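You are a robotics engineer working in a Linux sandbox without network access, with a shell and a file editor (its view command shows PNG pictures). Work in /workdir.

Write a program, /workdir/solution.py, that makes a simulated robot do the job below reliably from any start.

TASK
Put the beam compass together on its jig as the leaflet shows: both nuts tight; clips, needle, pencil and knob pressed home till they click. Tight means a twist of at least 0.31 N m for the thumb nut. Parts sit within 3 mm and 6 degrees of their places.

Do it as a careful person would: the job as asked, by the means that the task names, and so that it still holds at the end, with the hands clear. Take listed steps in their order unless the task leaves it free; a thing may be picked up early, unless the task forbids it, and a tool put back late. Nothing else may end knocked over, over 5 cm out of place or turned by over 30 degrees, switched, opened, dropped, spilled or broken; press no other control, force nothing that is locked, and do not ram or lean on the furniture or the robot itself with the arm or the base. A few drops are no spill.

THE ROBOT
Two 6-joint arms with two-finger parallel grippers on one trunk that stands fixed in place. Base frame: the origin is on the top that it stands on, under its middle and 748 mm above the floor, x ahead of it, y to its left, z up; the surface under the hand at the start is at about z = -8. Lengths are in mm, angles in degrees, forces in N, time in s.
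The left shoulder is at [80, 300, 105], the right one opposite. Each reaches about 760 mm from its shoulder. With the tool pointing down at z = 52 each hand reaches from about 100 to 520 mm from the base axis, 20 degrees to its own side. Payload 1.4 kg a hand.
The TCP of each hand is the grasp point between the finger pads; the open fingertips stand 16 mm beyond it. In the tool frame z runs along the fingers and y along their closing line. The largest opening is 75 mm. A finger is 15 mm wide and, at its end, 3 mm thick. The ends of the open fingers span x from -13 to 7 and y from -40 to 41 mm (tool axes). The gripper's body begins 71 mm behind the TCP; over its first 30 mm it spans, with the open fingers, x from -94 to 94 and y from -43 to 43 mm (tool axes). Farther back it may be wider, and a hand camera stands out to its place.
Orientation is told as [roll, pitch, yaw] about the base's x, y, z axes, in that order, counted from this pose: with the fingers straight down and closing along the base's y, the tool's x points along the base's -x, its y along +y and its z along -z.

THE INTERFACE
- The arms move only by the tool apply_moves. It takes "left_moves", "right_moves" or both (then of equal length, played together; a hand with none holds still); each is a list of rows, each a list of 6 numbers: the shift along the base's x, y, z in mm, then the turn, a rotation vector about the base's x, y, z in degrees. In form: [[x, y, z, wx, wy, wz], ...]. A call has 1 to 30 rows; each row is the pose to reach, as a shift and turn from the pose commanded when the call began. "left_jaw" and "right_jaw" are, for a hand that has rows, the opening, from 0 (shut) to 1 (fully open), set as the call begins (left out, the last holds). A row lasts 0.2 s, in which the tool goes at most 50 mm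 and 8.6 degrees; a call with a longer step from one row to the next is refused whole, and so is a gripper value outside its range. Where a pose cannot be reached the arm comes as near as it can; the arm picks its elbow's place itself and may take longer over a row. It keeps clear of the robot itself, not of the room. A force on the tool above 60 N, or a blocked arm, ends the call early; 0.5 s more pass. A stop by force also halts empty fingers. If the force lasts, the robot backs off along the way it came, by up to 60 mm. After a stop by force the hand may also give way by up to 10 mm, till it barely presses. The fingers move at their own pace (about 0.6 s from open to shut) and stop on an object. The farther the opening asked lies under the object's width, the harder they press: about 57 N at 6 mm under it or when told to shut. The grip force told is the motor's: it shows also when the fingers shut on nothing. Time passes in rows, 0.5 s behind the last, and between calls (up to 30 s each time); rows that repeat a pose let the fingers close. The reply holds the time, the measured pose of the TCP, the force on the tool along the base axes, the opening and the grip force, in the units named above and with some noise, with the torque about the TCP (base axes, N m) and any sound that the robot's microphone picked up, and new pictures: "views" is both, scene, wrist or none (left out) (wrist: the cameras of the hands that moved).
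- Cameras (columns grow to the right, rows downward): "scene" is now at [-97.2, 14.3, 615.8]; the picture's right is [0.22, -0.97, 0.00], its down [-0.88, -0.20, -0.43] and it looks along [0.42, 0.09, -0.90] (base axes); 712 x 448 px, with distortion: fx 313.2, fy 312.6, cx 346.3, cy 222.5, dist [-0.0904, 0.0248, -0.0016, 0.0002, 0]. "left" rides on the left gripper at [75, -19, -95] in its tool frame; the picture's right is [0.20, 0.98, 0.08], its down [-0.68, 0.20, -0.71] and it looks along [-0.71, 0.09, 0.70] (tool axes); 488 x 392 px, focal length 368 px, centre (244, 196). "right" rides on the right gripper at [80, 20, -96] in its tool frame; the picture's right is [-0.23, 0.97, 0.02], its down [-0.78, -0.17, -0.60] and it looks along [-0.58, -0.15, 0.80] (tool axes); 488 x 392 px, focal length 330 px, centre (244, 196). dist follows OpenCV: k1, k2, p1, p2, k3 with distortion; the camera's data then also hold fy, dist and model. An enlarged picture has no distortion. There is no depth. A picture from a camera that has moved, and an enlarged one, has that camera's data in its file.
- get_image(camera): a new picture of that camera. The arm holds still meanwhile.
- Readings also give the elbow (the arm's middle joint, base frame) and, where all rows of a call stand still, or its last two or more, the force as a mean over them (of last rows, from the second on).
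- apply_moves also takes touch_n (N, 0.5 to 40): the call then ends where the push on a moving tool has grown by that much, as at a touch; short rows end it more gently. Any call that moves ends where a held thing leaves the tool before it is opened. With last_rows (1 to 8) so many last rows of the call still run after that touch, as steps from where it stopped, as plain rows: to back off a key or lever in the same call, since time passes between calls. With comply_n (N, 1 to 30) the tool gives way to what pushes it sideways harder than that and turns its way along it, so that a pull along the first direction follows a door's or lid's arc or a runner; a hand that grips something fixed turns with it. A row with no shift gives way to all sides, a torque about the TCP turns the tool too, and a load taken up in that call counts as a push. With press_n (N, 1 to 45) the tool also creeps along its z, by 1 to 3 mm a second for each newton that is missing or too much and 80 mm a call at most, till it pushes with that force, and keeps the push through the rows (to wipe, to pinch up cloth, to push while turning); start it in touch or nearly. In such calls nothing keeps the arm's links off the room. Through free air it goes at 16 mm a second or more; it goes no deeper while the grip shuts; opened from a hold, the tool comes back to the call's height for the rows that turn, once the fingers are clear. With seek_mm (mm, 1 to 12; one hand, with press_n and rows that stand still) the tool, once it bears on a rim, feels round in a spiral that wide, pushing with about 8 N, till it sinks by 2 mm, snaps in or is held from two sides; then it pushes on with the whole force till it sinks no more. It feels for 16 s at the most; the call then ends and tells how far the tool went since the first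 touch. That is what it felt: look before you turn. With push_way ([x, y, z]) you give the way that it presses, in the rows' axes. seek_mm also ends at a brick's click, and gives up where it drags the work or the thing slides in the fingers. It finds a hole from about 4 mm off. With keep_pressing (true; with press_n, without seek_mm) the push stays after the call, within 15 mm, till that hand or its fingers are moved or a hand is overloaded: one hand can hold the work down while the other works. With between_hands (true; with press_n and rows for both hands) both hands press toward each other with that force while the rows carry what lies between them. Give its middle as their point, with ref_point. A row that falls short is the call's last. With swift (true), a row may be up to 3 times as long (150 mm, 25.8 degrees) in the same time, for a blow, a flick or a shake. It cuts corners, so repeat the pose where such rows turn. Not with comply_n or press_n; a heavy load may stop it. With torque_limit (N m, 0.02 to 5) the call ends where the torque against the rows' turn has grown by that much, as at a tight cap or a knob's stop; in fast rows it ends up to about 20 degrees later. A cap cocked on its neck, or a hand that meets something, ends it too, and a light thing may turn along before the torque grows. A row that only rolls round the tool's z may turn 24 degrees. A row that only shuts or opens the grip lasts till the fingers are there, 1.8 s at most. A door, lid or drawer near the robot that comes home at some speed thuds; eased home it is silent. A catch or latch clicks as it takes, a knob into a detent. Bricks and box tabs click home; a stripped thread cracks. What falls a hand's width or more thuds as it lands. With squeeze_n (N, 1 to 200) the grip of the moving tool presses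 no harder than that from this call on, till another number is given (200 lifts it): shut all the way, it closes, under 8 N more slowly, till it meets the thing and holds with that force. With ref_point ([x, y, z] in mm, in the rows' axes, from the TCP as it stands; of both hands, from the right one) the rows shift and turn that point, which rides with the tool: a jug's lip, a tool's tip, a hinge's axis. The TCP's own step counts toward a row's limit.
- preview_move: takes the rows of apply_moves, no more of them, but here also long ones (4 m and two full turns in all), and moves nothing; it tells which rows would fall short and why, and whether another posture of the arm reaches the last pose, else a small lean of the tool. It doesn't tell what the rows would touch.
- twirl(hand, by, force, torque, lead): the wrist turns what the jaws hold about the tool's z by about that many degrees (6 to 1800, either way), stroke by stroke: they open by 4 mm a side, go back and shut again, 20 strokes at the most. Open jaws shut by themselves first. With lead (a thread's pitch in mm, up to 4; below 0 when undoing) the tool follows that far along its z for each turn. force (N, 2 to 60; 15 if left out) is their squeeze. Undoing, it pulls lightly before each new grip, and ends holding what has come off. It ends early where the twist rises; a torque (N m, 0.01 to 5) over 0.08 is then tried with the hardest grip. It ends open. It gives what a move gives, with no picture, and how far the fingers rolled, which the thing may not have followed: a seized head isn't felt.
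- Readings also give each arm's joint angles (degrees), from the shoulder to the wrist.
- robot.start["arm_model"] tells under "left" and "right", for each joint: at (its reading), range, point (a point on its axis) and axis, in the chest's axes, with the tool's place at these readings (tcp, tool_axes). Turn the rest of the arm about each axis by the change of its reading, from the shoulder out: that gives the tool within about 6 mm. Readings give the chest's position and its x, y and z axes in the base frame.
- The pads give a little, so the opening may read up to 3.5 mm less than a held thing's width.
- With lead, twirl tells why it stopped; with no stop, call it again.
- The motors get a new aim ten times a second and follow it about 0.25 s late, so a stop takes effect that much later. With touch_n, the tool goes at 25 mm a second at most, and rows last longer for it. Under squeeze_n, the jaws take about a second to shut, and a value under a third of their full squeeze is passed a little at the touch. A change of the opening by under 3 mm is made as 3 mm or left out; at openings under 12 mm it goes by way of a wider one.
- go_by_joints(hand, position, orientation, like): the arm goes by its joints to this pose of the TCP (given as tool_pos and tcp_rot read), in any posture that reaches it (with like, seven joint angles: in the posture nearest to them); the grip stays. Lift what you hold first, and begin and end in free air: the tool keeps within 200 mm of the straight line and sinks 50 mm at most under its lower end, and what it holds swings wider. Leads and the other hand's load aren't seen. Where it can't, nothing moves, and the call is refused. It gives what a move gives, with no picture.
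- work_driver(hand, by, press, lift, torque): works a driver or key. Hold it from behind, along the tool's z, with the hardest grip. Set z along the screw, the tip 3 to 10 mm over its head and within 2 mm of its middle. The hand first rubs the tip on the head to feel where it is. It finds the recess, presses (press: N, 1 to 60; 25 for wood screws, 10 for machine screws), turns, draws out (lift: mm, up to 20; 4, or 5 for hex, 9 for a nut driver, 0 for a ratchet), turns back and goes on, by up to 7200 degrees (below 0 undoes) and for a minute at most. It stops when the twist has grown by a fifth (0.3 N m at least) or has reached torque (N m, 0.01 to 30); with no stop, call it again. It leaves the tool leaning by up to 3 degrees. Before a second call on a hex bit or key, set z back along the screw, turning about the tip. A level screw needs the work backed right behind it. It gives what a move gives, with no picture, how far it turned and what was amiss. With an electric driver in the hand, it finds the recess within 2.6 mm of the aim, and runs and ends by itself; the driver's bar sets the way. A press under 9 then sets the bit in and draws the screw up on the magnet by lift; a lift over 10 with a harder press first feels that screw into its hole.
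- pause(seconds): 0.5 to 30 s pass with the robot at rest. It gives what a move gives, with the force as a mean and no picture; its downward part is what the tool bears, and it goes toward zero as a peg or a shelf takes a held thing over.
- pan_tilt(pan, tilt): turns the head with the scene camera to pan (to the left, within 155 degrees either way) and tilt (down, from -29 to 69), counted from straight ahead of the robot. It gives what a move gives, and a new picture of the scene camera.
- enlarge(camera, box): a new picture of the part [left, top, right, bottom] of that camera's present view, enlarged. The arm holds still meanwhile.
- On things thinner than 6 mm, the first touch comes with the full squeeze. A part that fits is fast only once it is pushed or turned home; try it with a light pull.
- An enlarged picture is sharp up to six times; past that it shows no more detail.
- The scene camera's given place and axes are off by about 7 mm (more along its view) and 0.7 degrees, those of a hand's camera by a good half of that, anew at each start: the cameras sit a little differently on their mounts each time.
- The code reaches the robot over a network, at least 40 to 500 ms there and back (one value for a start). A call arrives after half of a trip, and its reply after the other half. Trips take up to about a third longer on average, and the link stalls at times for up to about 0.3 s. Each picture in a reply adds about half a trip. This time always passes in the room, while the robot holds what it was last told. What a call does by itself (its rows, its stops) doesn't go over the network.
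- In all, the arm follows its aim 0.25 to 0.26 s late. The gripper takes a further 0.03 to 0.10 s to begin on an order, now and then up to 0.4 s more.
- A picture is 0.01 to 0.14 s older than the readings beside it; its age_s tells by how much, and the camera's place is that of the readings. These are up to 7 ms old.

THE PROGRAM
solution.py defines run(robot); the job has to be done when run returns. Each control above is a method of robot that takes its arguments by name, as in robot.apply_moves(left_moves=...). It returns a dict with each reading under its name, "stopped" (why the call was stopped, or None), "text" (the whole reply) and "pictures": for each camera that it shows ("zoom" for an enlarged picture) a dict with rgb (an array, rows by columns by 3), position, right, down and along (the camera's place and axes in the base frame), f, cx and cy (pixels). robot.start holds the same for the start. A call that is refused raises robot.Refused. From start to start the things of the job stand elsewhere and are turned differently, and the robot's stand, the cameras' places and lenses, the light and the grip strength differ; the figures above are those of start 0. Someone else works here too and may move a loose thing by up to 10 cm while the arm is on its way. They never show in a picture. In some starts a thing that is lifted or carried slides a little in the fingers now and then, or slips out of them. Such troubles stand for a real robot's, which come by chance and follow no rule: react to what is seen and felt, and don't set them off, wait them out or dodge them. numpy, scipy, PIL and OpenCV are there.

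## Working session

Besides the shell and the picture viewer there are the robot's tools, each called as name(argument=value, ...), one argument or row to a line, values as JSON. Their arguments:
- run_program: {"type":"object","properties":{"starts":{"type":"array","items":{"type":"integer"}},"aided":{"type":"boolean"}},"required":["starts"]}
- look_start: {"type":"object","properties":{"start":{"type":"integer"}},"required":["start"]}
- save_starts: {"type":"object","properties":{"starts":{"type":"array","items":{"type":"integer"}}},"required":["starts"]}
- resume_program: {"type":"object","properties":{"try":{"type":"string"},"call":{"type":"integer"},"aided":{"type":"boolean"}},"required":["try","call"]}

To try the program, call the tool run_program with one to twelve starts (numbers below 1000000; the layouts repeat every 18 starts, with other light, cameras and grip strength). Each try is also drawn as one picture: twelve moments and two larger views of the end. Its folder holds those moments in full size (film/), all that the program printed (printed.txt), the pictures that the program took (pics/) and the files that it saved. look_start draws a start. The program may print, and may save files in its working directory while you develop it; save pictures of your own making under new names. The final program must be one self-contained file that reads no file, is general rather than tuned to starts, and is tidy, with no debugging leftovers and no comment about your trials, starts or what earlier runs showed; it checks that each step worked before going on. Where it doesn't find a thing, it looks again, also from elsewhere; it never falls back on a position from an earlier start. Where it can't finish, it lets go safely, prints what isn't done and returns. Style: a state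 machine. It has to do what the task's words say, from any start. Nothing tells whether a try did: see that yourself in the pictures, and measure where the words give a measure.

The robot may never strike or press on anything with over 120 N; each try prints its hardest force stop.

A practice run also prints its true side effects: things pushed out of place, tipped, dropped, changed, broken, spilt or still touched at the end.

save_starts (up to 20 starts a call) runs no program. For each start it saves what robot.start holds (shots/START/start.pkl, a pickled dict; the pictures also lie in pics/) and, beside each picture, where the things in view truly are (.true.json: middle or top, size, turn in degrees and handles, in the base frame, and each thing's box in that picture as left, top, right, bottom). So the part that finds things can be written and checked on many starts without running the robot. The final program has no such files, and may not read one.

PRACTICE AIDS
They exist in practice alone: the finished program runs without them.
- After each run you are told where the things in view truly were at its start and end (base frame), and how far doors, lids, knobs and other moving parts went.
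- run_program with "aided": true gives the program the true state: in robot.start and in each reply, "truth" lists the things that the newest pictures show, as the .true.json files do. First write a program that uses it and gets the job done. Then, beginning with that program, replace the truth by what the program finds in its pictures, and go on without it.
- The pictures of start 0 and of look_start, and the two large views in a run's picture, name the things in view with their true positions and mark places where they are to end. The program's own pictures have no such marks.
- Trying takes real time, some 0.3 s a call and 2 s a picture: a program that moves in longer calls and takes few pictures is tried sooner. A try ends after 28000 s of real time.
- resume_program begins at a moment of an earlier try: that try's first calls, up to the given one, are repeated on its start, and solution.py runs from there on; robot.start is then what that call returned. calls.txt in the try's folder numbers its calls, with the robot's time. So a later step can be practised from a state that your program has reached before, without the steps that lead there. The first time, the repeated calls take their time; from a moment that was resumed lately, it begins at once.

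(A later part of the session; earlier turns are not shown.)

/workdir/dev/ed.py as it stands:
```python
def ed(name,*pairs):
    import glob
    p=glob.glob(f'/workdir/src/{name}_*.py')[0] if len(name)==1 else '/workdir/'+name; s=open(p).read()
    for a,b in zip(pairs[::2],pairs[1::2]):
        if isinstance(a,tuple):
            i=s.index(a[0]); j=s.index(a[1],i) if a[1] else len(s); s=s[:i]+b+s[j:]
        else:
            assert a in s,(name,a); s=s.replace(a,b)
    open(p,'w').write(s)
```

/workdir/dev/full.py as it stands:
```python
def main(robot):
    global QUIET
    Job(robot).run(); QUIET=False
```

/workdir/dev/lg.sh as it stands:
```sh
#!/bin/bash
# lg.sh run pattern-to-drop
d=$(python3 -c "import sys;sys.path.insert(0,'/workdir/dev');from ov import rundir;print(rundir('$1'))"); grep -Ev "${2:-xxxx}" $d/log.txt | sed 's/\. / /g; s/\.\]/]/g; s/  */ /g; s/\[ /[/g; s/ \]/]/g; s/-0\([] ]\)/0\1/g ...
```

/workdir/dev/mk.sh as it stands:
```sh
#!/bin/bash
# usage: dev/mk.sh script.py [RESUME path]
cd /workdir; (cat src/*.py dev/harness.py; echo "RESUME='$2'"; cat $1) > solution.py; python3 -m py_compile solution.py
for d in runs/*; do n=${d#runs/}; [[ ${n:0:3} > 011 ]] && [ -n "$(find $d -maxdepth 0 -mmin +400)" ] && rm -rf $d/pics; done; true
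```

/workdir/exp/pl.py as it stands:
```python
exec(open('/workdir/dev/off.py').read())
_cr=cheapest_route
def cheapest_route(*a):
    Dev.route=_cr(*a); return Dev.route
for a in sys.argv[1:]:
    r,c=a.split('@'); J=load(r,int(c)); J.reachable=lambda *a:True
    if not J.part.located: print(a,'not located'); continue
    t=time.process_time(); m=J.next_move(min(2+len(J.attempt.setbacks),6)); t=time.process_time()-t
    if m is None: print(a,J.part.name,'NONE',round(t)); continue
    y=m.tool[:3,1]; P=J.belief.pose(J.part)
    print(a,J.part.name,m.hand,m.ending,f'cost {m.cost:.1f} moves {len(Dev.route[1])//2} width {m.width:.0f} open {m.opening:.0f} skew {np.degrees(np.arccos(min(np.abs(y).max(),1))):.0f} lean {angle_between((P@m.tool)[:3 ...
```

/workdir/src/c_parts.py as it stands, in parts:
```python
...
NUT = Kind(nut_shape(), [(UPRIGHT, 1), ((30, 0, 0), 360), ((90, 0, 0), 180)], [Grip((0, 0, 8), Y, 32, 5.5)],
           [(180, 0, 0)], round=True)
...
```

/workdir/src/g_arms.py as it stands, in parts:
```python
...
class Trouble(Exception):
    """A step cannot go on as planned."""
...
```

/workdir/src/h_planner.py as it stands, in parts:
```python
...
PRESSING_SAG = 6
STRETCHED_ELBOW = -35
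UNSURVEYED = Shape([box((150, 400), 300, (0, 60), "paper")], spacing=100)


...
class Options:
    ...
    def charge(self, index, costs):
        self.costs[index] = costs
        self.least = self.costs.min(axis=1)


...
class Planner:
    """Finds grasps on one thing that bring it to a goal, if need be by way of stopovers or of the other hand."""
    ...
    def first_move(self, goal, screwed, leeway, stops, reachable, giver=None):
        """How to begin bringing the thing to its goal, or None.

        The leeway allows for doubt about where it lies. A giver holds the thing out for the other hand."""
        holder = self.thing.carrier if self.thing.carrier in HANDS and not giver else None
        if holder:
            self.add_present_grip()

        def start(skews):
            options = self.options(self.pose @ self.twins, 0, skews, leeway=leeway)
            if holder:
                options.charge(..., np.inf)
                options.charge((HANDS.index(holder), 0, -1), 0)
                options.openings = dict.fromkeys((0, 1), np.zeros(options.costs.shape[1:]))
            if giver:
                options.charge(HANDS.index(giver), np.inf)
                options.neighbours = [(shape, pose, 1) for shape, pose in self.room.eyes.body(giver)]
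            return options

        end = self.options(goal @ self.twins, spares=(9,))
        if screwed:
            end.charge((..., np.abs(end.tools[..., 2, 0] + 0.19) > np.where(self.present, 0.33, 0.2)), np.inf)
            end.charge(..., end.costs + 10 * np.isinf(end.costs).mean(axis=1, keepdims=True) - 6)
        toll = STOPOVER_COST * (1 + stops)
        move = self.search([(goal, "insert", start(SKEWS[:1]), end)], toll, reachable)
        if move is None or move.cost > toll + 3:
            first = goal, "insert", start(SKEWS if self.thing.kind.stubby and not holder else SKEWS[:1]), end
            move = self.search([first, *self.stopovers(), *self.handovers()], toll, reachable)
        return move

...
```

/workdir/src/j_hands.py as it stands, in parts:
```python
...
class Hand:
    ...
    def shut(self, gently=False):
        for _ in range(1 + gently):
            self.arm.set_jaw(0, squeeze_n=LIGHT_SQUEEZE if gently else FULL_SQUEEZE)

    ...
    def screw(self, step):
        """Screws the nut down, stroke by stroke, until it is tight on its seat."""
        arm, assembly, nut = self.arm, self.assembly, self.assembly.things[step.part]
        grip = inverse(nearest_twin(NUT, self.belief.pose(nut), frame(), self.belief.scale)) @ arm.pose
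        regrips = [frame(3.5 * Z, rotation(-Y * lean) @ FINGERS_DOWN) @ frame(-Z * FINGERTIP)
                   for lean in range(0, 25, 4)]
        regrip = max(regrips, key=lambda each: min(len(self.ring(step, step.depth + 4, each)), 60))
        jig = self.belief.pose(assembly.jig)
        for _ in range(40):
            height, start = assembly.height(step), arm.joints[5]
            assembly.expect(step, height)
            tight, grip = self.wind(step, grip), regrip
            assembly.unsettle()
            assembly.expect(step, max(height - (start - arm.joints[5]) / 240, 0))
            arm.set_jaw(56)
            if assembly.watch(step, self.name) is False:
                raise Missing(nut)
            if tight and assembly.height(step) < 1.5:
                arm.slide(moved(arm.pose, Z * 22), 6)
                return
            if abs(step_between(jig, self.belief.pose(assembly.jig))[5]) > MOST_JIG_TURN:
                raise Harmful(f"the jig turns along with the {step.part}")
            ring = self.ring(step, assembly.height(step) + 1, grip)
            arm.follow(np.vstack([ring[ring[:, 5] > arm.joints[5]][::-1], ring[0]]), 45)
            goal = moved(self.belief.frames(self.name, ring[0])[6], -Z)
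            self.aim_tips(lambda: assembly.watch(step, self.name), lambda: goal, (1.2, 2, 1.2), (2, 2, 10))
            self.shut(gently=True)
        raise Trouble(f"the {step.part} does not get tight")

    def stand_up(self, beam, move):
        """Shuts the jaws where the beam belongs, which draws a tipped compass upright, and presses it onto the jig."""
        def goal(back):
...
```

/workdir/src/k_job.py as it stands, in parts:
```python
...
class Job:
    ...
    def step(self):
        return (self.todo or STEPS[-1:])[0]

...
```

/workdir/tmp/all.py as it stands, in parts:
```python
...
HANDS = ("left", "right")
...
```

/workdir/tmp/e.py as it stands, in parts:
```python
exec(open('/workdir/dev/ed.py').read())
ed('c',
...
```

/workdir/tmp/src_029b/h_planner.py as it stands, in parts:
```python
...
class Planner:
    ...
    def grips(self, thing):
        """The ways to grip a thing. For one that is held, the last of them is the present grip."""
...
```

```bash
cd /workdir && cp -r src bak/src_062pre && cat > /tmp/e1.py <<'EOF'
exec(open('/workdir/dev/ed.py').read())
ed('h', """            end.charge(..., end.costs + 10 * np.isinf(end.costs).mean(axis=1, keepdims=True) - 6)
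""", """            barred = np.isinf(end.costs).mean(axis=1, keepdims=True)
            end.charge(..., end.costs + 10 * barred - 6 + 100 * np.maximum(barred - SHORT_STROKES, 0))
""", """STRETCHED_ELBOW = -35
""", """STRETCHED_ELBOW = -35
SHORT_STROKES = 0.8  # the share of a nut's turns and flips out of reach beyond which screwing it is awkward
""")
ed('j', """            self.shut(gently=True)
        raise Trouble(f"the {step.part} does not get tight")
""", """            self.shut(gently=True)
            if arm.opening < 0.75 * NUT.grips[0].width:
                raise Trouble(f"the {self.name} hand missed the {step.part}")
        raise Trouble(f"the {step.part} does not get tight")
""")
EOF
python3 /tmp/e1.py; cat > exp/ring.py <<'EOF'
exec(open('/workdir/dev/off.py').read())
_s=Planner.search
def search(self,places,*a):
    end=places[0][3]
    for side in (0,1):
        g=end.least[side].argmin(); print('   ',HANDS[side],'least',round(end.least[side][g],1),'barred',round(np.isinf(end.costs[side,:,g]).mean(),3), 'min barred',np.isinf(end.costs[side]).mean(axis=0).min().round(3),end.costs.shape)
    return _s(self,places,*a)
Planner.search=search
exec(open('/workdir/exp/pl.py').read().split('\n',1)[1])
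EOF
python3 exp/ring.py 061:269@525 061:269@539 056:233@478 061:267@448 056:231@440 061:270@530 056:232@364
```

```text
    left least 16.9 barred 0.917 min barred 0.917 (2, 48, 96)
    right least 0.8 barred 0.667 min barred 0.667 (2, 48, 96)
    left least 17.2 barred 0.917 min barred 0.917 (2, 48, 96)
    right least 0.8 barred 0.667 min barred 0.667 (2, 48, 96)
061:269@525 nut 2 left set_down cost 9.8 moves 2 width 31 open 51 skew 30 lean 1/0 up [0. 0. 1.] -> [-0.  0.  1.] [205. -47. -14.] cpu 6
    left least 16.9 barred 0.917 min barred 0.917 (2, 48, 97)
    right least 0.8 barred 0.667 min barred 0.667 (2, 48, 97)
    left least 17.2 barred 0.917 min barred 0.917 (2, 48, 97)
    right least 0.8 barred 0.667 min barred 0.667 (2, 48, 97)
061:269@539 nut 2 left set_down cost 9.1 moves 2 width 31 open 0 skew 30 lean 22/23 up [0. 0. 1.] -> [-0.  0.  1.] [205. -47. -14.] cpu 6
    left least 19.2 barred 0.938 min barred 0.938 (2, 48, 96)
    right least 0.8 barred 0.667 min barred 0.667 (2, 48, 96)
    left least 19.5 barred 0.938 min barred 0.938 (2, 48, 96)
    right least 0.8 barred 0.667 min barred 0.667 (2, 48, 96)
056:233@478 nut 2 left set_down cost 9.5 moves 2 width 31 open 51 skew 30 lean 1/0 up [0. 0. 1.] -> [-0. -0.  1.] [208. -49. -11.] cpu 6
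    left least 6.5 barred 0.833 min barred 0.833 (2, 48, 96)
    right least 0.8 barred 0.667 min barred 0.667 (2, 48, 96)
061:267@448 nut 2 left insert cost 8.4 moves 1 width 34 open 54 skew 45 lean 22/23 up [-0. -0.  1.] -> [ 0. -0.  1.] [302. -69. 104.] cpu 1
    left least 6.5 barred 0.833 min barred 0.833 (2, 48, 96)
    right least 1.0 barred 0.688 min barred 0.667 (2, 48, 96)
056:231@440 nut 2 left insert cost 8.0 moves 1 width 34 open 54 skew 45 lean 21/23 up [-0. -0.  1.] -> [0. 0. 1.] [303. -68. 104.] cpu 1
    left least 2.3 barred 0.792 min barred 0.792 (2, 48, 96)
    right least 2.7 barred 0.792 min barred 0.792 (2, 48, 96)
061:270@530 nut 2 left insert cost 3.6 moves 1 width 34 open 54 skew 30 lean 14/15 up [-0. -0.  1.] -> [-0. -0.  1.] [321. -22.  98.] cpu 1
    left least 4.2 barred 0.812 min barred 0.812 (2, 48, 96)
    right least 0.8 barred 0.667 min barred 0.667 (2, 48, 96)
056:232@364 nut 1 right insert cost 3.9 moves 1 width 31 open 51 skew 45 lean 22/22 up [-0.  0.  1.] -> [ 0. -0.  1.] [311. -61.  88.] cpu 1
```

```bash
cd /workdir && sed -i 's/^SHORT_STROKES = 0.8  #/SHORT_STROKES = 0.84  #/' src/h_planner.py && awk 'length>120{print FILENAME": "FNR}' src/*.py; cp -r src bak/src_062; dev/mk.sh dev/full.py; df -h /workdir | tail -1
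```

```text
/dev/vda        252G   21G   61G  26% /
```

run_program(
  starts=[282,283,284,285,286,287,288,289,290,291],
)

```text
start 282: the program ran to its end; ended at 1855 s after 1232 calls; force stops 0; side effects: none; picture: runs/062_start282/film.png
truly, at the start (base frame, mm): needle head middle [303.0, 306.0, 31.0], turned -148.0 degrees; pencil head middle [263.0, 405.0, 31.0], turned -67.0 degrees; compass beam middle [162.0, -87.0, 4.0], turned -84.0 degrees; pressure pad middle [223.0, 319.0, 16.0], turned -88.0 degrees; thumb nut middle [357.0, 418.0, 3.0], turned -115.0 degrees; end clip middle [359.0, -37.0, 3.0], turned -108.0 degrees; thumb nut middle [158.0, 327.0, 12.0], turned 177.0 degrees; end clip middle [391.0, -153.0, 12.0], turned -167.0 degrees; compass needle middle [212.0, -201.0, 59.0], turned 130.0 degrees; holder pencil middle [215.0, -142.0, 64.0], turned -163.0 degrees; wooden knob middle [374.0, -106.0, 16.0], turned 170.0 degrees; beam board middle [330.0, -170.0, 27.0], turned -82.0 degrees; head board middle [228.0, 355.0, 5.0], turned -88.0 degrees; white t-shirt middle [342.0, -483.0, 35.0], its own corners (two of the hem, then the upper outer ends) [[339.0, -421.0, 2.0], [346.0, -484.0, 2.0], [250.0, -527.0, 2.0], [417.0, -430.0, 2.0]], the middle of its top edge [343.0, -574.0, 4.0], 19% lying open; laundry tray middle [336.0, -482.0, 23.0], turned -87.0 degrees; compass leaflet middle [569.0, 89.0, 129.0], turned -87.0 degrees
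truly, at the end (base frame, mm): needle head middle [254.0, 135.0, 75.0], turned -90.0 degrees; pencil head middle [254.0, -5.0, 75.0], turned -90.0 degrees; compass beam middle [267.0, 66.0, 77.0], turned -90.0 degrees; pressure pad middle [267.0, 136.0, 88.0], turned -91.0 degrees; thumb nut middle [267.0, 135.0, 99.0], turned 66.0 degrees; end clip middle [267.0, 170.0, 81.0], turned -90.0 degrees; thumb nut middle [266.0, -5.0, 99.0], turned -171.0 degrees; end clip middle [266.0, -39.0, 81.0], turned -90.0 degrees; compass needle middle [239.0, 135.0, 71.0], turned -164.0 degrees; holder pencil middle [238.0, -5.0, 76.0], turned 92.0 degrees; wooden knob middle [238.0, 135.0, 125.0], turned -169.0 degrees; white t-shirt middle [342.0, -483.0, 35.0], its own corners (two of the hem, then the upper outer ends) [[339.0, -421.0, 2.0], [346.0, -484.0, 2.0], [250.0, -527.0, 2.0], [417.0, -430.0, 2.0]], the middle of its top edge [343.0, -574.0, 4.0], 19% lying open; head board middle [228.0, 355.0, 5.0], turned -88.0 degrees; laundry tray middle [336.0, -482.0, 23.0], turned -87.0 degrees; beam board middle [324.0, -177.0, 27.0], turned -84.0 degrees; flag middle [317.0, 609.0, 15.0], its own corners [[293.0, 532.0, 1.0], [257.0, 627.0, -2.0], [259.0, 692.0, -2.0], [414.0, 581.0, -2.0]], 36% lying open
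TAKE: the right arm did not get there: stopped in row 13 (right hand): the held thing left the tool; the commanded pose is now the measured one
The compass is assembled.

start 283: the program ran to its end; ended at 1965 s after 1138 calls; force stops 0; side effects: none; picture: runs/062_start283/film.png
truly, at the start (base frame, mm): needle head middle [272.0, 295.0, 20.0], turned -138.0 degrees; pencil head middle [448.0, 390.0, 29.0], turned 161.0 degrees; compass beam middle [299.0, -262.0, 18.0], turned 168.0 degrees; pressure pad middle [408.0, 360.0, 14.0], turned -94.0 degrees; pressure pad middle [403.0, 284.0, 14.0], turned -94.0 degrees; thumb nut middle [330.0, 409.0, 6.0], turned 160.0 degrees; end clip middle [276.0, -188.0, 9.0], turned -13.0 degrees; thumb nut middle [474.0, 159.0, 0.0], turned 108.0 degrees; end clip middle [415.0, -126.0, 0.0], turned -88.0 degrees; compass needle middle [204.0, -147.0, 59.0], turned 144.0 degrees; holder pencil middle [194.0, -196.0, 64.0], turned -102.0 degrees; wooden knob middle [181.0, -76.0, 4.0], turned -152.0 degrees; head board middle [411.0, 322.0, 2.0], turned -94.0 degrees; beam board middle [309.0, -215.0, 25.0], turned -102.0 degrees; white t-shirt middle [257.0, -486.0, 32.0], its own corners (two of the hem, then the upper outer ends) [[271.0, -426.0, -1.0], [260.0, -488.0, -1.0], [156.0, -503.0, -2.0], [344.0, -457.0, -2.0]], the middle of its top edge [233.0, -574.0, 0.0], 19% lying open; compass jig middle [332.0, 64.0, 37.0], turned -105.0 degrees
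truly, at the end (base frame, mm): needle head middle [352.0, 136.0, 76.0], turned -104.0 degrees; pencil head middle [315.0, -8.0, 76.0], turned -105.0 degrees; compass beam middle [346.0, 60.0, 78.0], turned -105.0 degrees; pressure pad middle [365.0, 132.0, 90.0], turned -105.0 degrees; thumb nut middle [328.0, -11.0, 101.0], turned 125.0 degrees; end clip middle [374.0, 167.0, 82.0], turned 75.0 degrees; thumb nut middle [365.0, 132.0, 101.0], turned 103.0 degrees; end clip middle [318.0, -47.0, 82.0], turned -103.0 degrees; compass needle middle [336.0, 140.0, 72.0], turned -154.0 degrees; holder pencil middle [299.0, -4.0, 77.0], turned -41.0 degrees; wooden knob middle [336.0, 140.0, 128.0], turned -131.0 degrees; white t-shirt middle [257.0, -486.0, 32.0], its own corners (two of the hem, then the upper outer ends) [[271.0, -426.0, -1.0], [260.0, -488.0, -1.0], [156.0, -503.0, -2.0], [344.0, -457.0, -2.0]], the middle of its top edge [233.0, -574.0, 0.0], 19% lying open; head board middle [411.0, 322.0, 2.0], turned -94.0 degrees; laundry tray middle [251.0, -484.0, 21.0], turned -103.0 degrees; beam board middle [308.0, -214.0, 25.0], turned -102.0 degrees
The compass is assembled.

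start 284: the program ran to its end; ended at 2328 s after 1513 calls; force stops 0; side effects: none; picture: runs/062_start284/film.png
truly, at the start (base frame, mm): needle head middle [344.0, 161.0, 22.0], turned 137.0 degrees; pencil head middle [356.0, 350.0, 31.0], turned 72.0 degrees; compass beam middle [264.0, -263.0, 20.0], turned 1.0 degrees; pressure pad middle [258.0, 320.0, 17.0], turned -77.0 degrees; pressure pad middle [276.0, 242.0, 17.0], turned -77.0 degrees; thumb nut middle [161.0, 281.0, 12.0], turned 173.0 degrees; end clip middle [142.0, -195.0, 12.0], turned 1.0 degrees; thumb nut middle [239.0, 213.0, 12.0], turned -113.0 degrees; end clip middle [319.0, -163.0, 12.0], turned 136.0 degrees; compass needle middle [150.0, -209.0, 58.0], turned 111.0 degrees; holder pencil middle [153.0, -177.0, 63.0], turned 50.0 degrees; wooden knob middle [134.0, -110.0, 8.0], turned -24.0 degrees; head board middle [273.0, 282.0, 5.0], turned -77.0 degrees; beam board middle [263.0, -219.0, 27.0], turned -89.0 degrees; white t-shirt middle [294.0, -536.0, 35.0], its own corners (two of the hem, then the upper outer ends) [[294.0, -474.0, 2.0], [298.0, -537.0, 2.0], [199.0, -574.0, 1.0], [372.0, -488.0, 2.0]], the middle of its top edge [289.0, -627.0, 4.0], 19% lying open; flag middle [336.0, 556.0, 15.0], its own corners [[307.0, 480.0, 1.0], [278.0, 577.0, -3.0], [283.0, 642.0, -3.0], [432.0, 521.0, -2.0]], 36% lying open
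truly, at the end (base frame, mm): needle head middle [236.0, 96.0, 74.0], turned -90.0 degrees; pencil head middle [235.0, -44.0, 74.0], turned -91.0 degrees; compass beam middle [248.0, 26.0, 77.0], turned 89.0 degrees; pressure pad middle [249.0, 96.0, 88.0], turned -92.0 degrees; thumb nut middle [247.0, -44.0, 98.0], turned 25.0 degrees; end clip middle [249.0, 130.0, 80.0], turned 88.0 degrees; thumb nut middle [249.0, 95.0, 98.0], turned -71.0 degrees; end clip middle [247.0, -78.0, 80.0], turned -91.0 degrees; compass needle middle [221.0, 96.0, 71.0], turned -127.0 degrees; holder pencil middle [219.0, -44.0, 75.0], turned 169.0 degrees; wooden knob middle [221.0, 96.0, 124.0], turned 86.0 degrees; white t-shirt middle [294.0, -536.0, 35.0], its own corners (two of the hem, then the upper outer ends) [[294.0, -474.0, 2.0], [298.0, -537.0, 2.0], [199.0, -574.0, 1.0], [372.0, -488.0, 2.0]], the middle of its top edge [289.0, -627.0, 4.0], 19% lying open; head board middle [258.0, 282.0, 5.0], turned -75.0 degrees; laundry tray middle [288.0, -535.0, 23.0], turned -91.0 degrees; beam board middle [266.0, -212.0, 27.0], turned -88.0 degrees; flag middle [336.0, 556.0, 15.0], its own corners [[307.0, 480.0, 1.0], [278.0, 577.0, -3.0], [283.0, 642.0, -3.0], [432.0, 521.0, -2.0]], 36% lying open
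truly, parts that move: light switch rocker turns from -7 (shut) to 7 (open) degrees: 7 at the start, 7 to 7 on the way, 7 at the end
TAKE: the clip 2 is not where it should be
TAKE: the left arm did not get there: out of reach
The compass is assembled.

start 285: the program ran to its end; ended at 1879 s after 1259 calls; force stops 0; side effects: none; picture: runs/062_start285/film.png
truly, at the start (base frame, mm): needle head middle [402.0, 337.0, 37.0], turned -64.0 degrees; pencil head middle [225.0, 249.0, 37.0], turned -106.0 degrees; compass beam middle [325.0, -314.0, 25.0], turned 177.0 degrees; pressure pad middle [306.0, 319.0, 20.0], turned -87.0 degrees; pressure pad middle [310.0, 237.0, 20.0], turned -87.0 degrees; thumb nut middle [264.0, 318.0, 15.0], turned 160.0 degrees; end clip middle [261.0, -282.0, 16.0], turned -177.0 degrees; thumb nut middle [418.0, 143.0, 6.0], turned -129.0 degrees; end clip middle [362.0, -283.0, 16.0], turned -7.0 degrees; compass needle middle [205.0, -210.0, 69.0], turned -93.0 degrees; holder pencil middle [203.0, -262.0, 75.0], turned -166.0 degrees; wooden knob middle [284.0, -225.0, 21.0], turned -119.0 degrees; head board middle [314.0, 278.0, 7.0], turned -87.0 degrees; beam board middle [327.0, -264.0, 33.0], turned -93.0 degrees; flag middle [402.0, 539.0, 17.0], its own corners [[372.0, 465.0, 4.0], [344.0, 562.0, 0.0], [350.0, 627.0, 0.0], [497.0, 503.0, 1.0]], 36% lying open; white t-shirt middle [341.0, -552.0, 38.0], its own corners (two of the hem, then the upper outer ends) [[343.0, -489.0, 4.0], [345.0, -553.0, 4.0], [246.0, -588.0, 4.0], [420.0, -505.0, 4.0]], the middle of its top edge [335.0, -642.0, 6.0], 19% lying open
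truly, at the end (base frame, mm): needle head middle [295.0, 90.0, 87.0], turned -92.0 degrees; pencil head middle [291.0, -68.0, 87.0], turned -91.0 degrees; compass beam middle [307.0, 10.0, 90.0], turned -92.0 degrees; pressure pad middle [309.0, 89.0, 102.0], turned -93.0 degrees; thumb nut middle [305.0, -69.0, 114.0], turned -144.0 degrees; end clip middle [304.0, -108.0, 94.0], turned -92.0 degrees; thumb nut middle [309.0, 90.0, 114.0], turned 11.0 degrees; end clip middle [311.0, 129.0, 94.0], turned 89.0 degrees; compass needle middle [278.0, 91.0, 83.0], turned -77.0 degrees; holder pencil middle [273.0, -68.0, 88.0], turned -132.0 degrees; wooden knob middle [278.0, 91.0, 144.0], turned -156.0 degrees; beam board middle [327.0, -259.0, 33.0], turned -91.0 degrees; white t-shirt middle [341.0, -552.0, 38.0], its own corners (two of the hem, then the upper outer ends) [[343.0, -489.0, 4.0], [345.0, -553.0, 4.0], [246.0, -588.0, 4.0], [420.0, -505.0, 4.0]], the middle of its top edge [335.0, -642.0, 6.0], 19% lying open; head board middle [314.0, 278.0, 7.0], turned -87.0 degrees; laundry tray middle [335.0, -550.0, 27.0], turned -92.0 degrees; flag middle [402.0, 539.0, 17.0], its own corners [[372.0, 465.0, 4.0], [344.0, 562.0, 0.0], [350.0, 627.0, 0.0], [497.0, 503.0, 1.0]], 36% lying open
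The compass is assembled.

start 286: the program ran to its end; ended at 1838 s after 1250 calls; force stops 0; side effects: none; picture: runs/062_start286/film.png
truly, at the start (base frame, mm): needle head middle [179.0, 42.0, 28.0], turned 143.0 degrees; pencil head middle [354.0, 141.0, 28.0], turned 51.0 degrees; compass beam middle [402.0, -431.0, 16.0], turned -169.0 degrees; pressure pad middle [254.0, 155.0, 15.0], turned -78.0 degrees; pressure pad middle [270.0, 81.0, 15.0], turned -78.0 degrees; thumb nut middle [227.0, 204.0, -1.0], turned 51.0 degrees; end clip middle [455.0, -243.0, -1.0], turned 164.0 degrees; thumb nut middle [412.0, -20.0, -1.0], turned 62.0 degrees; end clip middle [450.0, -331.0, 8.0], turned 54.0 degrees; compass needle middle [274.0, -364.0, 56.0], turned -79.0 degrees; wooden knob middle [419.0, -389.0, 13.0], turned 86.0 degrees; beam board middle [393.0, -386.0, 24.0], turned -79.0 degrees; flag middle [328.0, 406.0, 11.0], its own corners [[311.0, 327.0, -3.0], [266.0, 418.0, -7.0], [262.0, 483.0, -7.0], [427.0, 387.0, -6.0]], 36% lying open; compass jig middle [308.0, -133.0, 35.0], turned -82.0 degrees; head board middle [268.0, 119.0, 2.0], turned -78.0 degrees; compass leaflet middle [611.0, -118.0, 125.0], turned -82.0 degrees
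truly, at the end (base frame, mm): needle head middle [299.0, -62.0, 73.0], turned -82.0 degrees; pencil head middle [320.0, -204.0, 73.0], turned -82.0 degrees; compass beam middle [323.0, -131.0, 75.0], turned 98.0 degrees; pressure pad middle [312.0, -59.0, 86.0], turned -83.0 degrees; pressure pad middle [333.0, -202.0, 86.0], turned -83.0 degrees; thumb nut middle [333.0, -202.0, 97.0], turned -156.0 degrees; end clip middle [338.0, -237.0, 79.0], turned -83.0 degrees; thumb nut middle [312.0, -60.0, 97.0], turned -72.0 degrees; end clip middle [307.0, -24.0, 79.0], turned 98.0 degrees; compass needle middle [284.0, -64.0, 69.0], turned -81.0 degrees; holder pencil middle [304.0, -206.0, 74.0], turned -49.0 degrees; wooden knob middle [284.0, -64.0, 124.0], turned 138.0 degrees; flag middle [328.0, 406.0, 11.0], its own corners [[311.0, 327.0, -3.0], [266.0, 418.0, -7.0], [262.0, 483.0, -7.0], [427.0, 387.0, -6.0]], 36% lying open; beam board middle [391.0, -385.0, 24.0], turned -79.0 degrees; compass jig middle [308.0, -133.0, 35.0], turned -82.0 degrees; head board middle [268.0, 119.0, 2.0], turned -78.0 degrees
truly, parts that move: light switch rocker turns from -7 (shut) to 7 (open) degrees: 7 at the start, 7 to 7 on the way, 7 at the end
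APPROACH: the clip 2 is not where it was
The compass is assembled.

start 287: the program ran to its end; ended at 2115 s after 1216 calls; force stops 0; side effects: none; picture: runs/062_start287/film.png
truly, at the start (base frame, mm): needle head middle [465.0, 199.0, 27.0], turned -175.0 degrees; pencil head middle [301.0, 305.0, 20.0], turned 174.0 degrees; compass beam middle [409.0, -285.0, 8.0], turned -95.0 degrees; pressure pad middle [357.0, 244.0, 13.0], turned -86.0 degrees; pressure pad middle [362.0, 170.0, 13.0], turned -86.0 degrees; thumb nut middle [437.0, 276.0, 8.0], turned 19.0 degrees; end clip middle [300.0, -327.0, 7.0], turned 154.0 degrees; thumb nut middle [295.0, 182.0, 8.0], turned -44.0 degrees; end clip middle [302.0, -277.0, 7.0], turned 107.0 degrees; compass needle middle [251.0, -280.0, 56.0], turned -86.0 degrees; holder pencil middle [254.0, -329.0, 61.0], turned -86.0 degrees; wooden knob middle [197.0, -296.0, 3.0], turned -157.0 degrees; beam board middle [369.0, -317.0, 23.0], turned -86.0 degrees; head board middle [365.0, 207.0, 0.0], turned -86.0 degrees; flag middle [446.0, 467.0, 10.0], its own corners [[413.0, 394.0, -4.0], [389.0, 492.0, -8.0], [398.0, 557.0, -8.0], [540.0, 427.0, -7.0]], 36% lying open; compass jig middle [313.0, -56.0, 34.0], turned -94.0 degrees
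truly, at the end (base frame, mm): needle head middle [320.0, 17.0, 72.0], turned -94.0 degrees; pencil head middle [309.0, -128.0, 72.0], turned -94.0 degrees; compass beam middle [328.0, -56.0, 75.0], turned -94.0 degrees; pressure pad middle [333.0, 17.0, 86.0], turned -95.0 degrees; thumb nut middle [333.0, 17.0, 97.0], turned 78.0 degrees; end clip middle [335.0, 53.0, 79.0], turned 86.0 degrees; thumb nut middle [323.0, -129.0, 97.0], turned 112.0 degrees; end clip middle [320.0, -165.0, 79.0], turned -94.0 degrees; compass needle middle [304.0, 19.0, 68.0], turned -34.0 degrees; holder pencil middle [293.0, -127.0, 73.0], turned -49.0 degrees; wooden knob middle [304.0, 19.0, 124.0], turned -171.0 degrees; beam board middle [368.0, -318.0, 23.0], turned -86.0 degrees; flag middle [446.0, 467.0, 10.0], its own corners [[413.0, 394.0, -4.0], [389.0, 492.0, -8.0], [398.0, 557.0, -8.0], [540.0, 427.0, -7.0]], 36% lying open; head board middle [365.0, 207.0, 0.0], turned -86.0 degrees; white t-shirt middle [339.0, -620.0, 30.0], its own corners (two of the hem, then the upper outer ends) [[343.0, -558.0, -3.0], [343.0, -621.0, -3.0], [243.0, -652.0, -4.0], [420.0, -577.0, -4.0]], the middle of its top edge [330.0, -710.0, -1.0], 19% lying open; laundry tray middle [333.0, -618.0, 21.0], turned -94.0 degrees
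The compass is assembled.

start 288: the program ran to its end; ended at 1863 s after 1209 calls; force stops 0; side effects: none; picture: runs/062_start288/film.png
truly, at the start (base frame, mm): needle head middle [433.0, 241.0, 31.0], turned 9.0 degrees; pencil head middle [418.0, 399.0, 21.0], turned -126.0 degrees; compass beam middle [354.0, -254.0, 19.0], turned 179.0 degrees; pressure pad middle [381.0, 340.0, 14.0], turned -104.0 degrees; pressure pad middle [365.0, 272.0, 14.0], turned -104.0 degrees; thumb nut middle [241.0, 392.0, 0.0], turned -175.0 degrees; end clip middle [209.0, -158.0, 9.0], turned 161.0 degrees; thumb nut middle [218.0, 304.0, 0.0], turned 68.0 degrees; end clip middle [280.0, -139.0, 9.0], turned 130.0 degrees; compass needle middle [232.0, -153.0, 62.0], turned -91.0 degrees; holder pencil middle [235.0, -220.0, 67.0], turned -2.0 degrees; wooden knob middle [407.0, -66.0, 5.0], turned 167.0 degrees; head board middle [378.0, 305.0, 1.0], turned -104.0 degrees; beam board middle [355.0, -204.0, 27.0], turned -91.0 degrees; white t-shirt middle [359.0, -505.0, 32.0], its own corners (two of the hem, then the upper outer ends) [[360.0, -443.0, -2.0], [363.0, -506.0, -2.0], [264.0, -542.0, -2.0], [438.0, -458.0, -2.0]], the middle of its top edge [354.0, -595.0, 0.0], 19% lying open; laundry tray middle [353.0, -504.0, 22.0], turned -91.0 degrees
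truly, at the end (base frame, mm): needle head middle [310.0, 136.0, 80.0], turned -91.0 degrees; pencil head middle [306.0, -21.0, 80.0], turned -91.0 degrees; compass beam middle [322.0, 58.0, 83.0], turned -91.0 degrees; pressure pad middle [324.0, 137.0, 95.0], turned -93.0 degrees; thumb nut middle [320.0, -21.0, 107.0], turned -59.0 degrees; end clip middle [320.0, -59.0, 87.0], turned -91.0 degrees; thumb nut middle [324.0, 136.0, 107.0], turned -75.0 degrees; end clip middle [325.0, 176.0, 87.0], turned 88.0 degrees; compass needle middle [292.0, 137.0, 76.0], turned -31.0 degrees; holder pencil middle [289.0, -21.0, 81.0], turned 11.0 degrees; wooden knob middle [292.0, 137.0, 136.0], turned -129.0 degrees; white t-shirt middle [359.0, -505.0, 32.0], its own corners (two of the hem, then the upper outer ends) [[360.0, -443.0, -2.0], [363.0, -506.0, -2.0], [264.0, -542.0, -2.0], [438.0, -458.0, -2.0]], the middle of its top edge [354.0, -595.0, 0.0], 19% lying open; head board middle [378.0, 305.0, 1.0], turned -104.0 degrees; laundry tray middle [353.0, -504.0, 22.0], turned -91.0 degrees; beam board middle [354.0, -206.0, 27.0], turned -91.0 degrees; flag middle [415.0, 586.0, 11.0], its own corners [[385.0, 511.0, -3.0], [357.0, 608.0, -7.0], [363.0, 674.0, -7.0], [510.0, 550.0, -6.0]], 36% lying open
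The compass is assembled.

start 289: the program ran to its end; ended at 2921 s after 1770 calls; force stops 0; side effects: none; picture: runs/062_start289/film.png
truly, at the start (base frame, mm): needle head middle [521.0, 470.0, 30.0], turned -32.0 degrees; pencil head middle [531.0, 407.0, 30.0], turned 70.0 degrees; compass beam middle [319.0, -102.0, 19.0], turned 173.0 degrees; pressure pad middle [452.0, 521.0, 15.0], turned -115.0 degrees; pressure pad middle [422.0, 457.0, 15.0], turned -115.0 degrees; thumb nut middle [377.0, 569.0, 10.0], turned 13.0 degrees; end clip middle [400.0, 49.0, 1.0], turned -57.0 degrees; thumb nut middle [516.0, 326.0, 1.0], turned -92.0 degrees; end clip middle [256.0, -8.0, 10.0], turned -44.0 degrees; compass needle middle [213.0, 8.0, 61.0], turned -97.0 degrees; holder pencil middle [206.0, -42.0, 66.0], turned -97.0 degrees; wooden knob middle [305.0, 61.0, 6.0], turned 168.0 degrees; white t-shirt middle [276.0, -335.0, 32.0], its own corners (two of the hem, then the upper outer ends) [[291.0, -275.0, -1.0], [280.0, -337.0, -1.0], [175.0, -350.0, -2.0], [363.0, -307.0, -2.0]], the middle of its top edge [251.0, -422.0, 1.0], 19% lying open; laundry tray middle [271.0, -332.0, 20.0], turned -104.0 degrees; beam board middle [325.0, -54.0, 27.0], turned -97.0 degrees; head board middle [443.0, 487.0, 2.0], turned -115.0 degrees
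truly, at the end (base frame, mm): needle head middle [368.0, 299.0, 78.0], turned -104.0 degrees; pencil head middle [332.0, 152.0, 78.0], turned -104.0 degrees; compass beam middle [364.0, 222.0, 81.0], turned 76.0 degrees; pressure pad middle [382.0, 296.0, 93.0], turned -104.0 degrees; thumb nut middle [381.0, 296.0, 104.0], turned -50.0 degrees; end clip middle [337.0, 112.0, 85.0], turned -104.0 degrees; thumb nut middle [346.0, 148.0, 104.0], turned 24.0 degrees; end clip middle [390.0, 332.0, 85.0], turned -103.0 degrees; compass needle middle [352.0, 303.0, 74.0], turned -46.0 degrees; holder pencil middle [316.0, 156.0, 79.0], turned -45.0 degrees; wooden knob middle [352.0, 303.0, 132.0], turned -168.0 degrees; white t-shirt middle [276.0, -335.0, 32.0], its own corners (two of the hem, then the upper outer ends) [[291.0, -275.0, -1.0], [280.0, -337.0, -1.0], [175.0, -350.0, -2.0], [363.0, -307.0, -2.0]], the middle of its top edge [251.0, -422.0, 1.0], 19% lying open; laundry tray middle [271.0, -332.0, 20.0], turned -104.0 degrees; compass jig middle [349.0, 225.0, 38.0], turned -104.0 degrees; head board middle [443.0, 487.0, 2.0], turned -115.0 degrees
truly, parts that move: light switch rocker turns from -7 (shut) to 7 (open) degrees: 7 at the start, 7 to 7 on the way, 7 at the end
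VERIFY: the knob is not where it should be
APPROACH: the knob is not where it was
APPROACH: the knob is not where it was
TAKE: the knob is not where it should be
APPROACH: the knob is not where it was
APPROACH: the knob is not where it was
TAKE: the knob is not where it should be
APPROACH: the knob is not where it was
LOCATE: the knob was not found
The compass is assembled.

start 290: the program ran to its end; ended at 1771 s after 1152 calls; force stops 0; side effects: none; picture: runs/062_start290/film.png
truly, at the start (base frame, mm): needle head middle [406.0, 161.0, 26.0], turned 63.0 degrees; pencil head middle [336.0, 346.0, 35.0], turned -176.0 degrees; compass beam middle [323.0, -289.0, 24.0], turned 4.0 degrees; pressure pad middle [241.0, 317.0, 19.0], turned -87.0 degrees; pressure pad middle [245.0, 242.0, 19.0], turned -87.0 degrees; thumb nut middle [188.0, 335.0, 14.0], turned 152.0 degrees; end clip middle [394.0, -75.0, 6.0], turned 95.0 degrees; thumb nut middle [290.0, 226.0, 14.0], turned -145.0 degrees; end clip middle [366.0, -201.0, 15.0], turned 179.0 degrees; compass needle middle [200.0, -203.0, 65.0], turned -86.0 degrees; holder pencil middle [204.0, -253.0, 70.0], turned -86.0 degrees; wooden knob middle [172.0, -155.0, 10.0], turned 160.0 degrees; beam board middle [320.0, -242.0, 31.0], turned -86.0 degrees; head board middle [249.0, 280.0, 7.0], turned -87.0 degrees; white t-shirt middle [356.0, -543.0, 37.0], its own corners (two of the hem, then the upper outer ends) [[353.0, -481.0, 4.0], [360.0, -544.0, 4.0], [264.0, -586.0, 4.0], [432.0, -491.0, 4.0]], the middle of its top edge [356.0, -634.0, 6.0], 19% lying open; flag middle [342.0, 549.0, 17.0], its own corners [[316.0, 472.0, 4.0], [282.0, 567.0, 0.0], [284.0, 633.0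, 0.0], [439.0, 520.0, 1.0]], 36% lying open
truly, at the end (base frame, mm): needle head middle [279.0, 86.0, 82.0], turned -87.0 degrees; pencil head middle [286.0, -62.0, 82.0], turned -87.0 degrees; compass beam middle [296.0, 13.0, 84.0], turned 93.0 degrees; pressure pad middle [292.0, 87.0, 96.0], turned -89.0 degrees; pressure pad middle [300.0, -61.0, 96.0], turned 91.0 degrees; thumb nut middle [293.0, 87.0, 107.0], turned 54.0 degrees; end clip middle [302.0, -98.0, 88.0], turned -87.0 degrees; thumb nut middle [300.0, -62.0, 107.0], turned 47.0 degrees; end clip middle [291.0, 124.0, 88.0], turned 93.0 degrees; compass needle middle [263.0, 86.0, 78.0], turned -47.0 degrees; holder pencil middle [270.0, -63.0, 83.0], turned 98.0 degrees; wooden knob middle [263.0, 86.0, 135.0], turned -161.0 degrees; white t-shirt middle [356.0, -543.0, 37.0], its own corners (two of the hem, then the upper outer ends) [[353.0, -481.0, 4.0], [360.0, -544.0, 4.0], [264.0, -586.0, 4.0], [432.0, -491.0, 4.0]], the middle of its top edge [356.0, -634.0, 6.0], 19% lying open; beam board middle [320.0, -242.0, 31.0], turned -86.0 degrees; head board middle [249.0, 280.0, 7.0], turned -87.0 degrees; laundry tray middle [350.0, -542.0, 25.0], turned -88.0 degrees
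TAKE: the clip 1 is not where it should be
The compass is assembled.

start 291: the program ran to its end; ended at 1815 s after 1207 calls; force stops 0; side effects: none; picture: runs/062_start291/film.png
truly, at the start (base frame, mm): needle head middle [461.0, 83.0, 19.0], turned -40.0 degrees; pencil head middle [439.0, 293.0, 29.0], turned 129.0 degrees; compass beam middle [322.0, -156.0, 0.0], turned -4.0 degrees; pressure pad middle [367.0, 302.0, 14.0], turned -95.0 degrees; pressure pad middle [360.0, 227.0, 14.0], turned -95.0 degrees; thumb nut middle [312.0, 348.0, 7.0], turned -162.0 degrees; end clip middle [393.0, -231.0, 8.0], turned -155.0 degrees; thumb nut middle [427.0, 235.0, 9.0], turned 1.0 degrees; end clip middle [198.0, -269.0, -1.0], turned 166.0 degrees; compass needle middle [246.0, -219.0, 57.0], turned 10.0 degrees; holder pencil middle [251.0, -267.0, 62.0], turned -83.0 degrees; wooden knob middle [426.0, -121.0, 4.0], turned -40.0 degrees; head board middle [369.0, 264.0, 1.0], turned -95.0 degrees; beam board middle [364.0, -250.0, 24.0], turned -83.0 degrees; flag middle [479.0, 524.0, 11.0], its own corners [[442.0, 452.0, -3.0], [423.0, 552.0, -7.0], [436.0, 616.0, -7.0], [570.0, 480.0, -6.0]], 36% lying open; white t-shirt middle [321.0, -557.0, 31.0], its own corners (two of the hem, then the upper outer ends) [[328.0, -495.0, -2.0], [325.0, -558.0, -2.0], [223.0, -585.0, -3.0], [404.0, -518.0, -3.0]], the middle of its top edge [307.0, -646.0, 0.0], 19% lying open
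truly, at the end (base frame, mm): needle head middle [327.0, 88.0, 73.0], turned -90.0 degrees; pencil head middle [326.0, -57.0, 73.0], turned -90.0 degrees; compass beam middle [340.0, 16.0, 76.0], turned -90.0 degrees; pressure pad middle [340.0, 89.0, 87.0], turned -91.0 degrees; thumb nut middle [339.0, -57.0, 98.0], turned 119.0 degrees; end clip middle [341.0, 124.0, 80.0], turned 89.0 degrees; thumb nut middle [340.0, 88.0, 98.0], turned 169.0 degrees; end clip middle [339.0, -92.0, 80.0], turned -90.0 degrees; compass needle middle [311.0, 88.0, 70.0], turned 30.0 degrees; holder pencil middle [310.0, -57.0, 74.0], turned -165.0 degrees; wooden knob middle [311.0, 88.0, 125.0], turned -77.0 degrees; beam board middle [363.0, -251.0, 24.0], turned -82.0 degrees; white t-shirt middle [321.0, -557.0, 31.0], its own corners (two of the hem, then the upper outer ends) [[328.0, -495.0, -2.0], [325.0, -558.0, -2.0], [223.0, -585.0, -3.0], [404.0, -518.0, -3.0]], the middle of its top edge [307.0, -646.0, 0.0], 19% lying open; head board middle [369.0, 264.0, 1.0], turned -95.0 degrees; laundry tray middle [315.0, -555.0, 18.0], turned -97.0 degrees; flag middle [479.0, 524.0, 11.0], its own corners [[442.0, 452.0, -3.0], [423.0, 552.0, -7.0], [436.0, 616.0, -7.0], [570.0, 480.0, -6.0]], 36% lying open
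SET_DOWN: the right arm did not get there: out of reach
The compass is assembled.
```

```bash
cd /workdir; dev/lg.sh 061:269 xxx 1 >/dev/null; dev/lg.sh 062:289 'xxx' 170 | grep -E "TROUBLE|PLAN knob|INSERT knob|PLACE knob|VERIFY knob|exam .*knob|CALL.*heard|STOOD" | awk '$1>1000' | cut -d' ' -f1,3- | head -120
```

```text
1044 CALL apply_moves {'swift': False} heard: snap
1069 exam left knob 0.92 [297 64 -5] up [-0.1 1 0]
1069 exam settle knob [-0.2 -0.1 2.9]
1069 PLAN knob left insert cost 14.6 open 44 lean 29/60 cpu 7.3
1073 PLAN knob left insert cost 14.2 open 44 lean 29/60 cpu 5.0
1088 PLAN knob left insert cost 11.6 open 0 lean 29/61 cpu 1.4
1136 INSERT knob [-1 3.2 4.8 -0.5 0.1 0]
1140 PLACE knob [-0.3 0.4 4.9 0.1 0 0]
1144 TROUBLE verify the knob is not where it should be
1166 STOOD UP left 0.8
1173 exam scene knob 0.72 [370 305 105] up [0.3 0.7 0.7]
1181 exam left knob 0 [372 299 98] up [0.1 0.2 1]
1182 TROUBLE approach the knob is not where it was
1190 exam scene knob 0.74 [369 304 106] up [0.3 0.7 0.7]
1198 exam left knob 0.41 [372 297 100] up [0 1 -0.2]
1199 TROUBLE approach the knob is not where it was
1207 exam scene knob 0.69 [369 305 105] up [0.4 0.6 0.7]
1212 exam scene knob 0.38 [311 358 27] up [0 0.9 0.4]
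1213 exam scene knob 0.43 [244 101 30] up [0 1 0.3]
1214 exam scene knob 0.53 [327 374 3] up [0 0.9 0.4]
1215 exam scene knob 0.39 [280 99 21] up [0.3 0.9 0.3]
1221 exam scene knob 0.36 [258 100 8] up [0 0.9 0.4]
1222 exam scene knob 0.59 [320 142 26] up [0 0.9 0.5]
1223 exam scene knob 0.06 [630 641 5] up [-0.1 0.8 0.6]
1224 exam scene knob 0.1 [307 469 4] up [0 1 0.2]
1225 exam scene knob 0.08 [572 632 6] up [0.1 0.9 0.3]
1244 exam scene knob 0.08 [576 633 1] up [0.1 0.9 0.4]
1245 exam scene knob 0.53 [203 10 1] up [-0.1 0.2 1]
1247 exam scene knob 0 [511 662 3] up [0 1 0.1]
1249 exam scene knob 0 [463 -656 3] up [0 1 0.1]
1250 exam scene knob 0 [159 -323 3] up [0 1 0.1]
1256 exam left knob 0 [320 142 26] up [0 0.9 0.5]
1259 exam right knob 0.63 [311 128 16] up [-0.1 1 0.3]
1259 exam settle knob [1.2 -1.1 6.1]
1259 PLAN knob left set_down cost 52.2 open 48 lean 41/28 cpu 15.7
1264 PLAN knob left insert cost 11.6 open 41 lean 42/30 cpu 6.3
1270 TROUBLE take the knob is not where it should be
1285 exam scene knob 0.57 [368 290 124] up [-0.1 0.8 0.6]
1290 exam scene knob 0.27 [322 363 21] up [0.1 0.8 0.6]
1291 exam scene knob 0.37 [271 103 2] up [0 0.9 0.5]
1292 exam scene knob 0 [340 374 1] up [0.1 0.9 0.3]
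1293 exam scene knob 0.44 [261 96 17] up [-0.1 0.9 0.4]
1294 exam scene knob 0.41 [335 369 9] up [0 1 -0.1]
1300 exam scene knob 0.52 [210 10 0] up [0.3 0 1]
1301 exam scene knob 0.55 [203 -40 0] up [-0.2 0.2 1]
1302 exam scene knob -0.02 [664 11 7] up [0 0.9 0.4]
1303 exam scene knob 0.68 [483 365 4] up [-0.1 0.8 0.5]
1304 exam scene knob 0.02 [392 -120 18] up [0 1 -0.1]
1310 exam left knob 0.25 [498 390 5] up [0 1 0]
1312 exam left knob 0.49 [511 396 -5] up [-0.3 0.9 0.1]
1313 TROUBLE approach the knob is not where it was
1321 exam scene knob 0.49 [372 290 123] up [-0.1 0.9 0.5]
1327 exam scene knob 0.34 [320 356 39] up [0 0.8 0.6]
1328 exam scene knob 0.74 [340 372 2] up [0 0.9 0.4]
1329 exam scene knob 0 [587 626 8] up [0 0.9 0.4]
1330 exam scene knob -0.01 [599 671 4] up [0 1 0.1]
1331 exam scene knob 0.02 [649 637 4] up [0 1 0.2]
1341 TROUBLE approach the knob is not where it was
1350 exam scene knob 0.65 [380 300 109] up [0 0.8 0.6]
1356 exam scene knob 0.32 [329 364 22] up [-0.1 1 -0.2]
1357 exam scene knob 0.56 [337 369 7] up [0 0.9 0.4]
1358 exam scene knob 0.14 [320 467 6] up [0 1 0.3]
1359 exam scene knob 0 [191 706 5] up [0 1 0.1]
1360 exam scene knob 0 [108 440 5] up [0 1 0.1]
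1367 exam scene knob 0.43 [266 98 11] up [-0.1 0.9 -0.4]
1368 exam scene knob 0 [500 847 5] up [0 1 0.1]
1369 exam scene knob 0.45 [267 98 9] up [0.1 0.9 -0.5]
1370 exam scene knob 0 [522 700 5] up [0 1 0.1]
1371 exam scene knob 0.31 [318 112 24] up [0 0.8 0.6]
1389 exam scene knob 0 [579 802 5] up [0 1 0.1]
1391 exam scene knob 0.59 [204 -41 2] up [0.3 -0.1 1]
1392 exam scene knob 0.51 [209 9 4] up [0 0.3 1]
1393 exam scene knob 0 [222 -409 5] up [0 1 0.1]
1394 exam scene knob 0 [172 -352 5] up [0 1 0.1]
1400 exam left knob 0 [204 -40 2] up [0.4 -0.1 0.9]
1404 exam right knob 0.78 [200 -24 7] up [0.3 -0.3 0.9]
1404 exam settle knob [0.2 -0.9 2.1]
1404 PLAN knob left insert cost 7.4 open 44 lean 6/22 cpu 1.8
1409 PLAN knob left insert cost 9.7 open 48 lean 6/22 cpu 11.1
1414 TROUBLE take the knob is not where it should be
1427 exam scene knob 0.6 [376 293 120] up [0.1 0.7 0.7]
1433 exam scene knob 0.6 [269 99 14] up [-0.1 0.9 0.3]
1434 exam scene knob 0.51 [210 8 5] up [0.1 0.3 1]
1435 exam scene knob 0.59 [204 -42 3] up [-0.2 0.2 1]
1436 exam scene knob 0.59 [354 80 7] up [0 0.9 0.3]
1437 exam scene knob 0.11 [227 -93 6] up [0 1 0.1]
1443 exam scene knob 0.28 [319 353 28] up [-0.3 0.9 0.4]
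1444 exam scene knob 0.4 [343 374 2] up [0.1 0.9 0.3]
1445 exam scene knob 0.14 [403 -125 5] up [0 1 -0.1]
1446 exam scene knob 0 [170 -324 6] up [0 1 0.1]
1447 exam scene knob 0.03 [270 -275 7] up [0 0.8 0.5]
1463 exam scene knob 0.74 [342 373 0] up [0 0.9 0.4]
1464 exam scene knob 0 [658 773 6] up [0 1 0.1]
1465 exam scene knob 0.34 [321 356 39] up [0 0.8 0.6]
1466 exam scene knob 0.42 [337 370 11] up [-0.1 1 -0.1]
1467 exam scene knob 0 [471 597 6] up [0 1 0.1]
1475 exam left knob 0.13 [343 369 3] up [0 0.6 0.8]
1476 TROUBLE approach the knob is not where it was
1485 exam scene knob 0.57 [374 296 117] up [0 0.7 0.7]
1491 exam scene knob 0.34 [328 363 25] up [-0.1 1 -0.2]
1492 exam scene knob 0.59 [337 369 10] up [0 0.9 0.4]
1493 exam scene knob 0.14 [320 467 8] up [0 1 0.3]
1494 exam scene knob 0 [174 699 7] up [0 1 0.1]
1495 exam scene knob 0 [108 429 7] up [0 1 0.1]
1502 exam scene knob 0.34 [273 100 2] up [-0.1 0.9 -0.4]
1503 exam scene knob 0.35 [262 95 19] up [0 0.9 0.4]
1504 exam scene knob 0 [500 847 7] up [0 1 0.1]
1505 exam scene knob 0 [586 796 7] up [0 1 0.1]
1506 exam scene knob 0.09 [585 624 10] up [0.1 0.9 0.3]
1523 exam scene knob 0.57 [206 -42 4] up [0.4 0 0.9]
1524 exam scene knob 0.12 [230 -440 8] up [-0.3 0.9 0.2]
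1525 exam scene knob 0.48 [211 8 5] up [-0.1 0.3 1]
1527 exam scene knob 0 [574 806 7] up [0 1 0.1]
1528 exam scene knob 0 [457 668 7] up [0 1 0.1]
1530 exam left knob 0.33 [364 290 130] up [-0.2 0.9 0.5]
1532 exam left knob 0.25 [411 439 0] up [0 1 -0.2]
1533 exam left knob 0.17 [352 353 21] up [-0.3 0.9 -0.2]
1536 exam left knob 0 [352 302 130] up [0 0 1]
1538 exam left knob 0.31 [597 689 7] up [0.2 0.9 0.5]
1539 exam left knob 0.3 [597 689 7] up [0.2 0.9 0.5]
```

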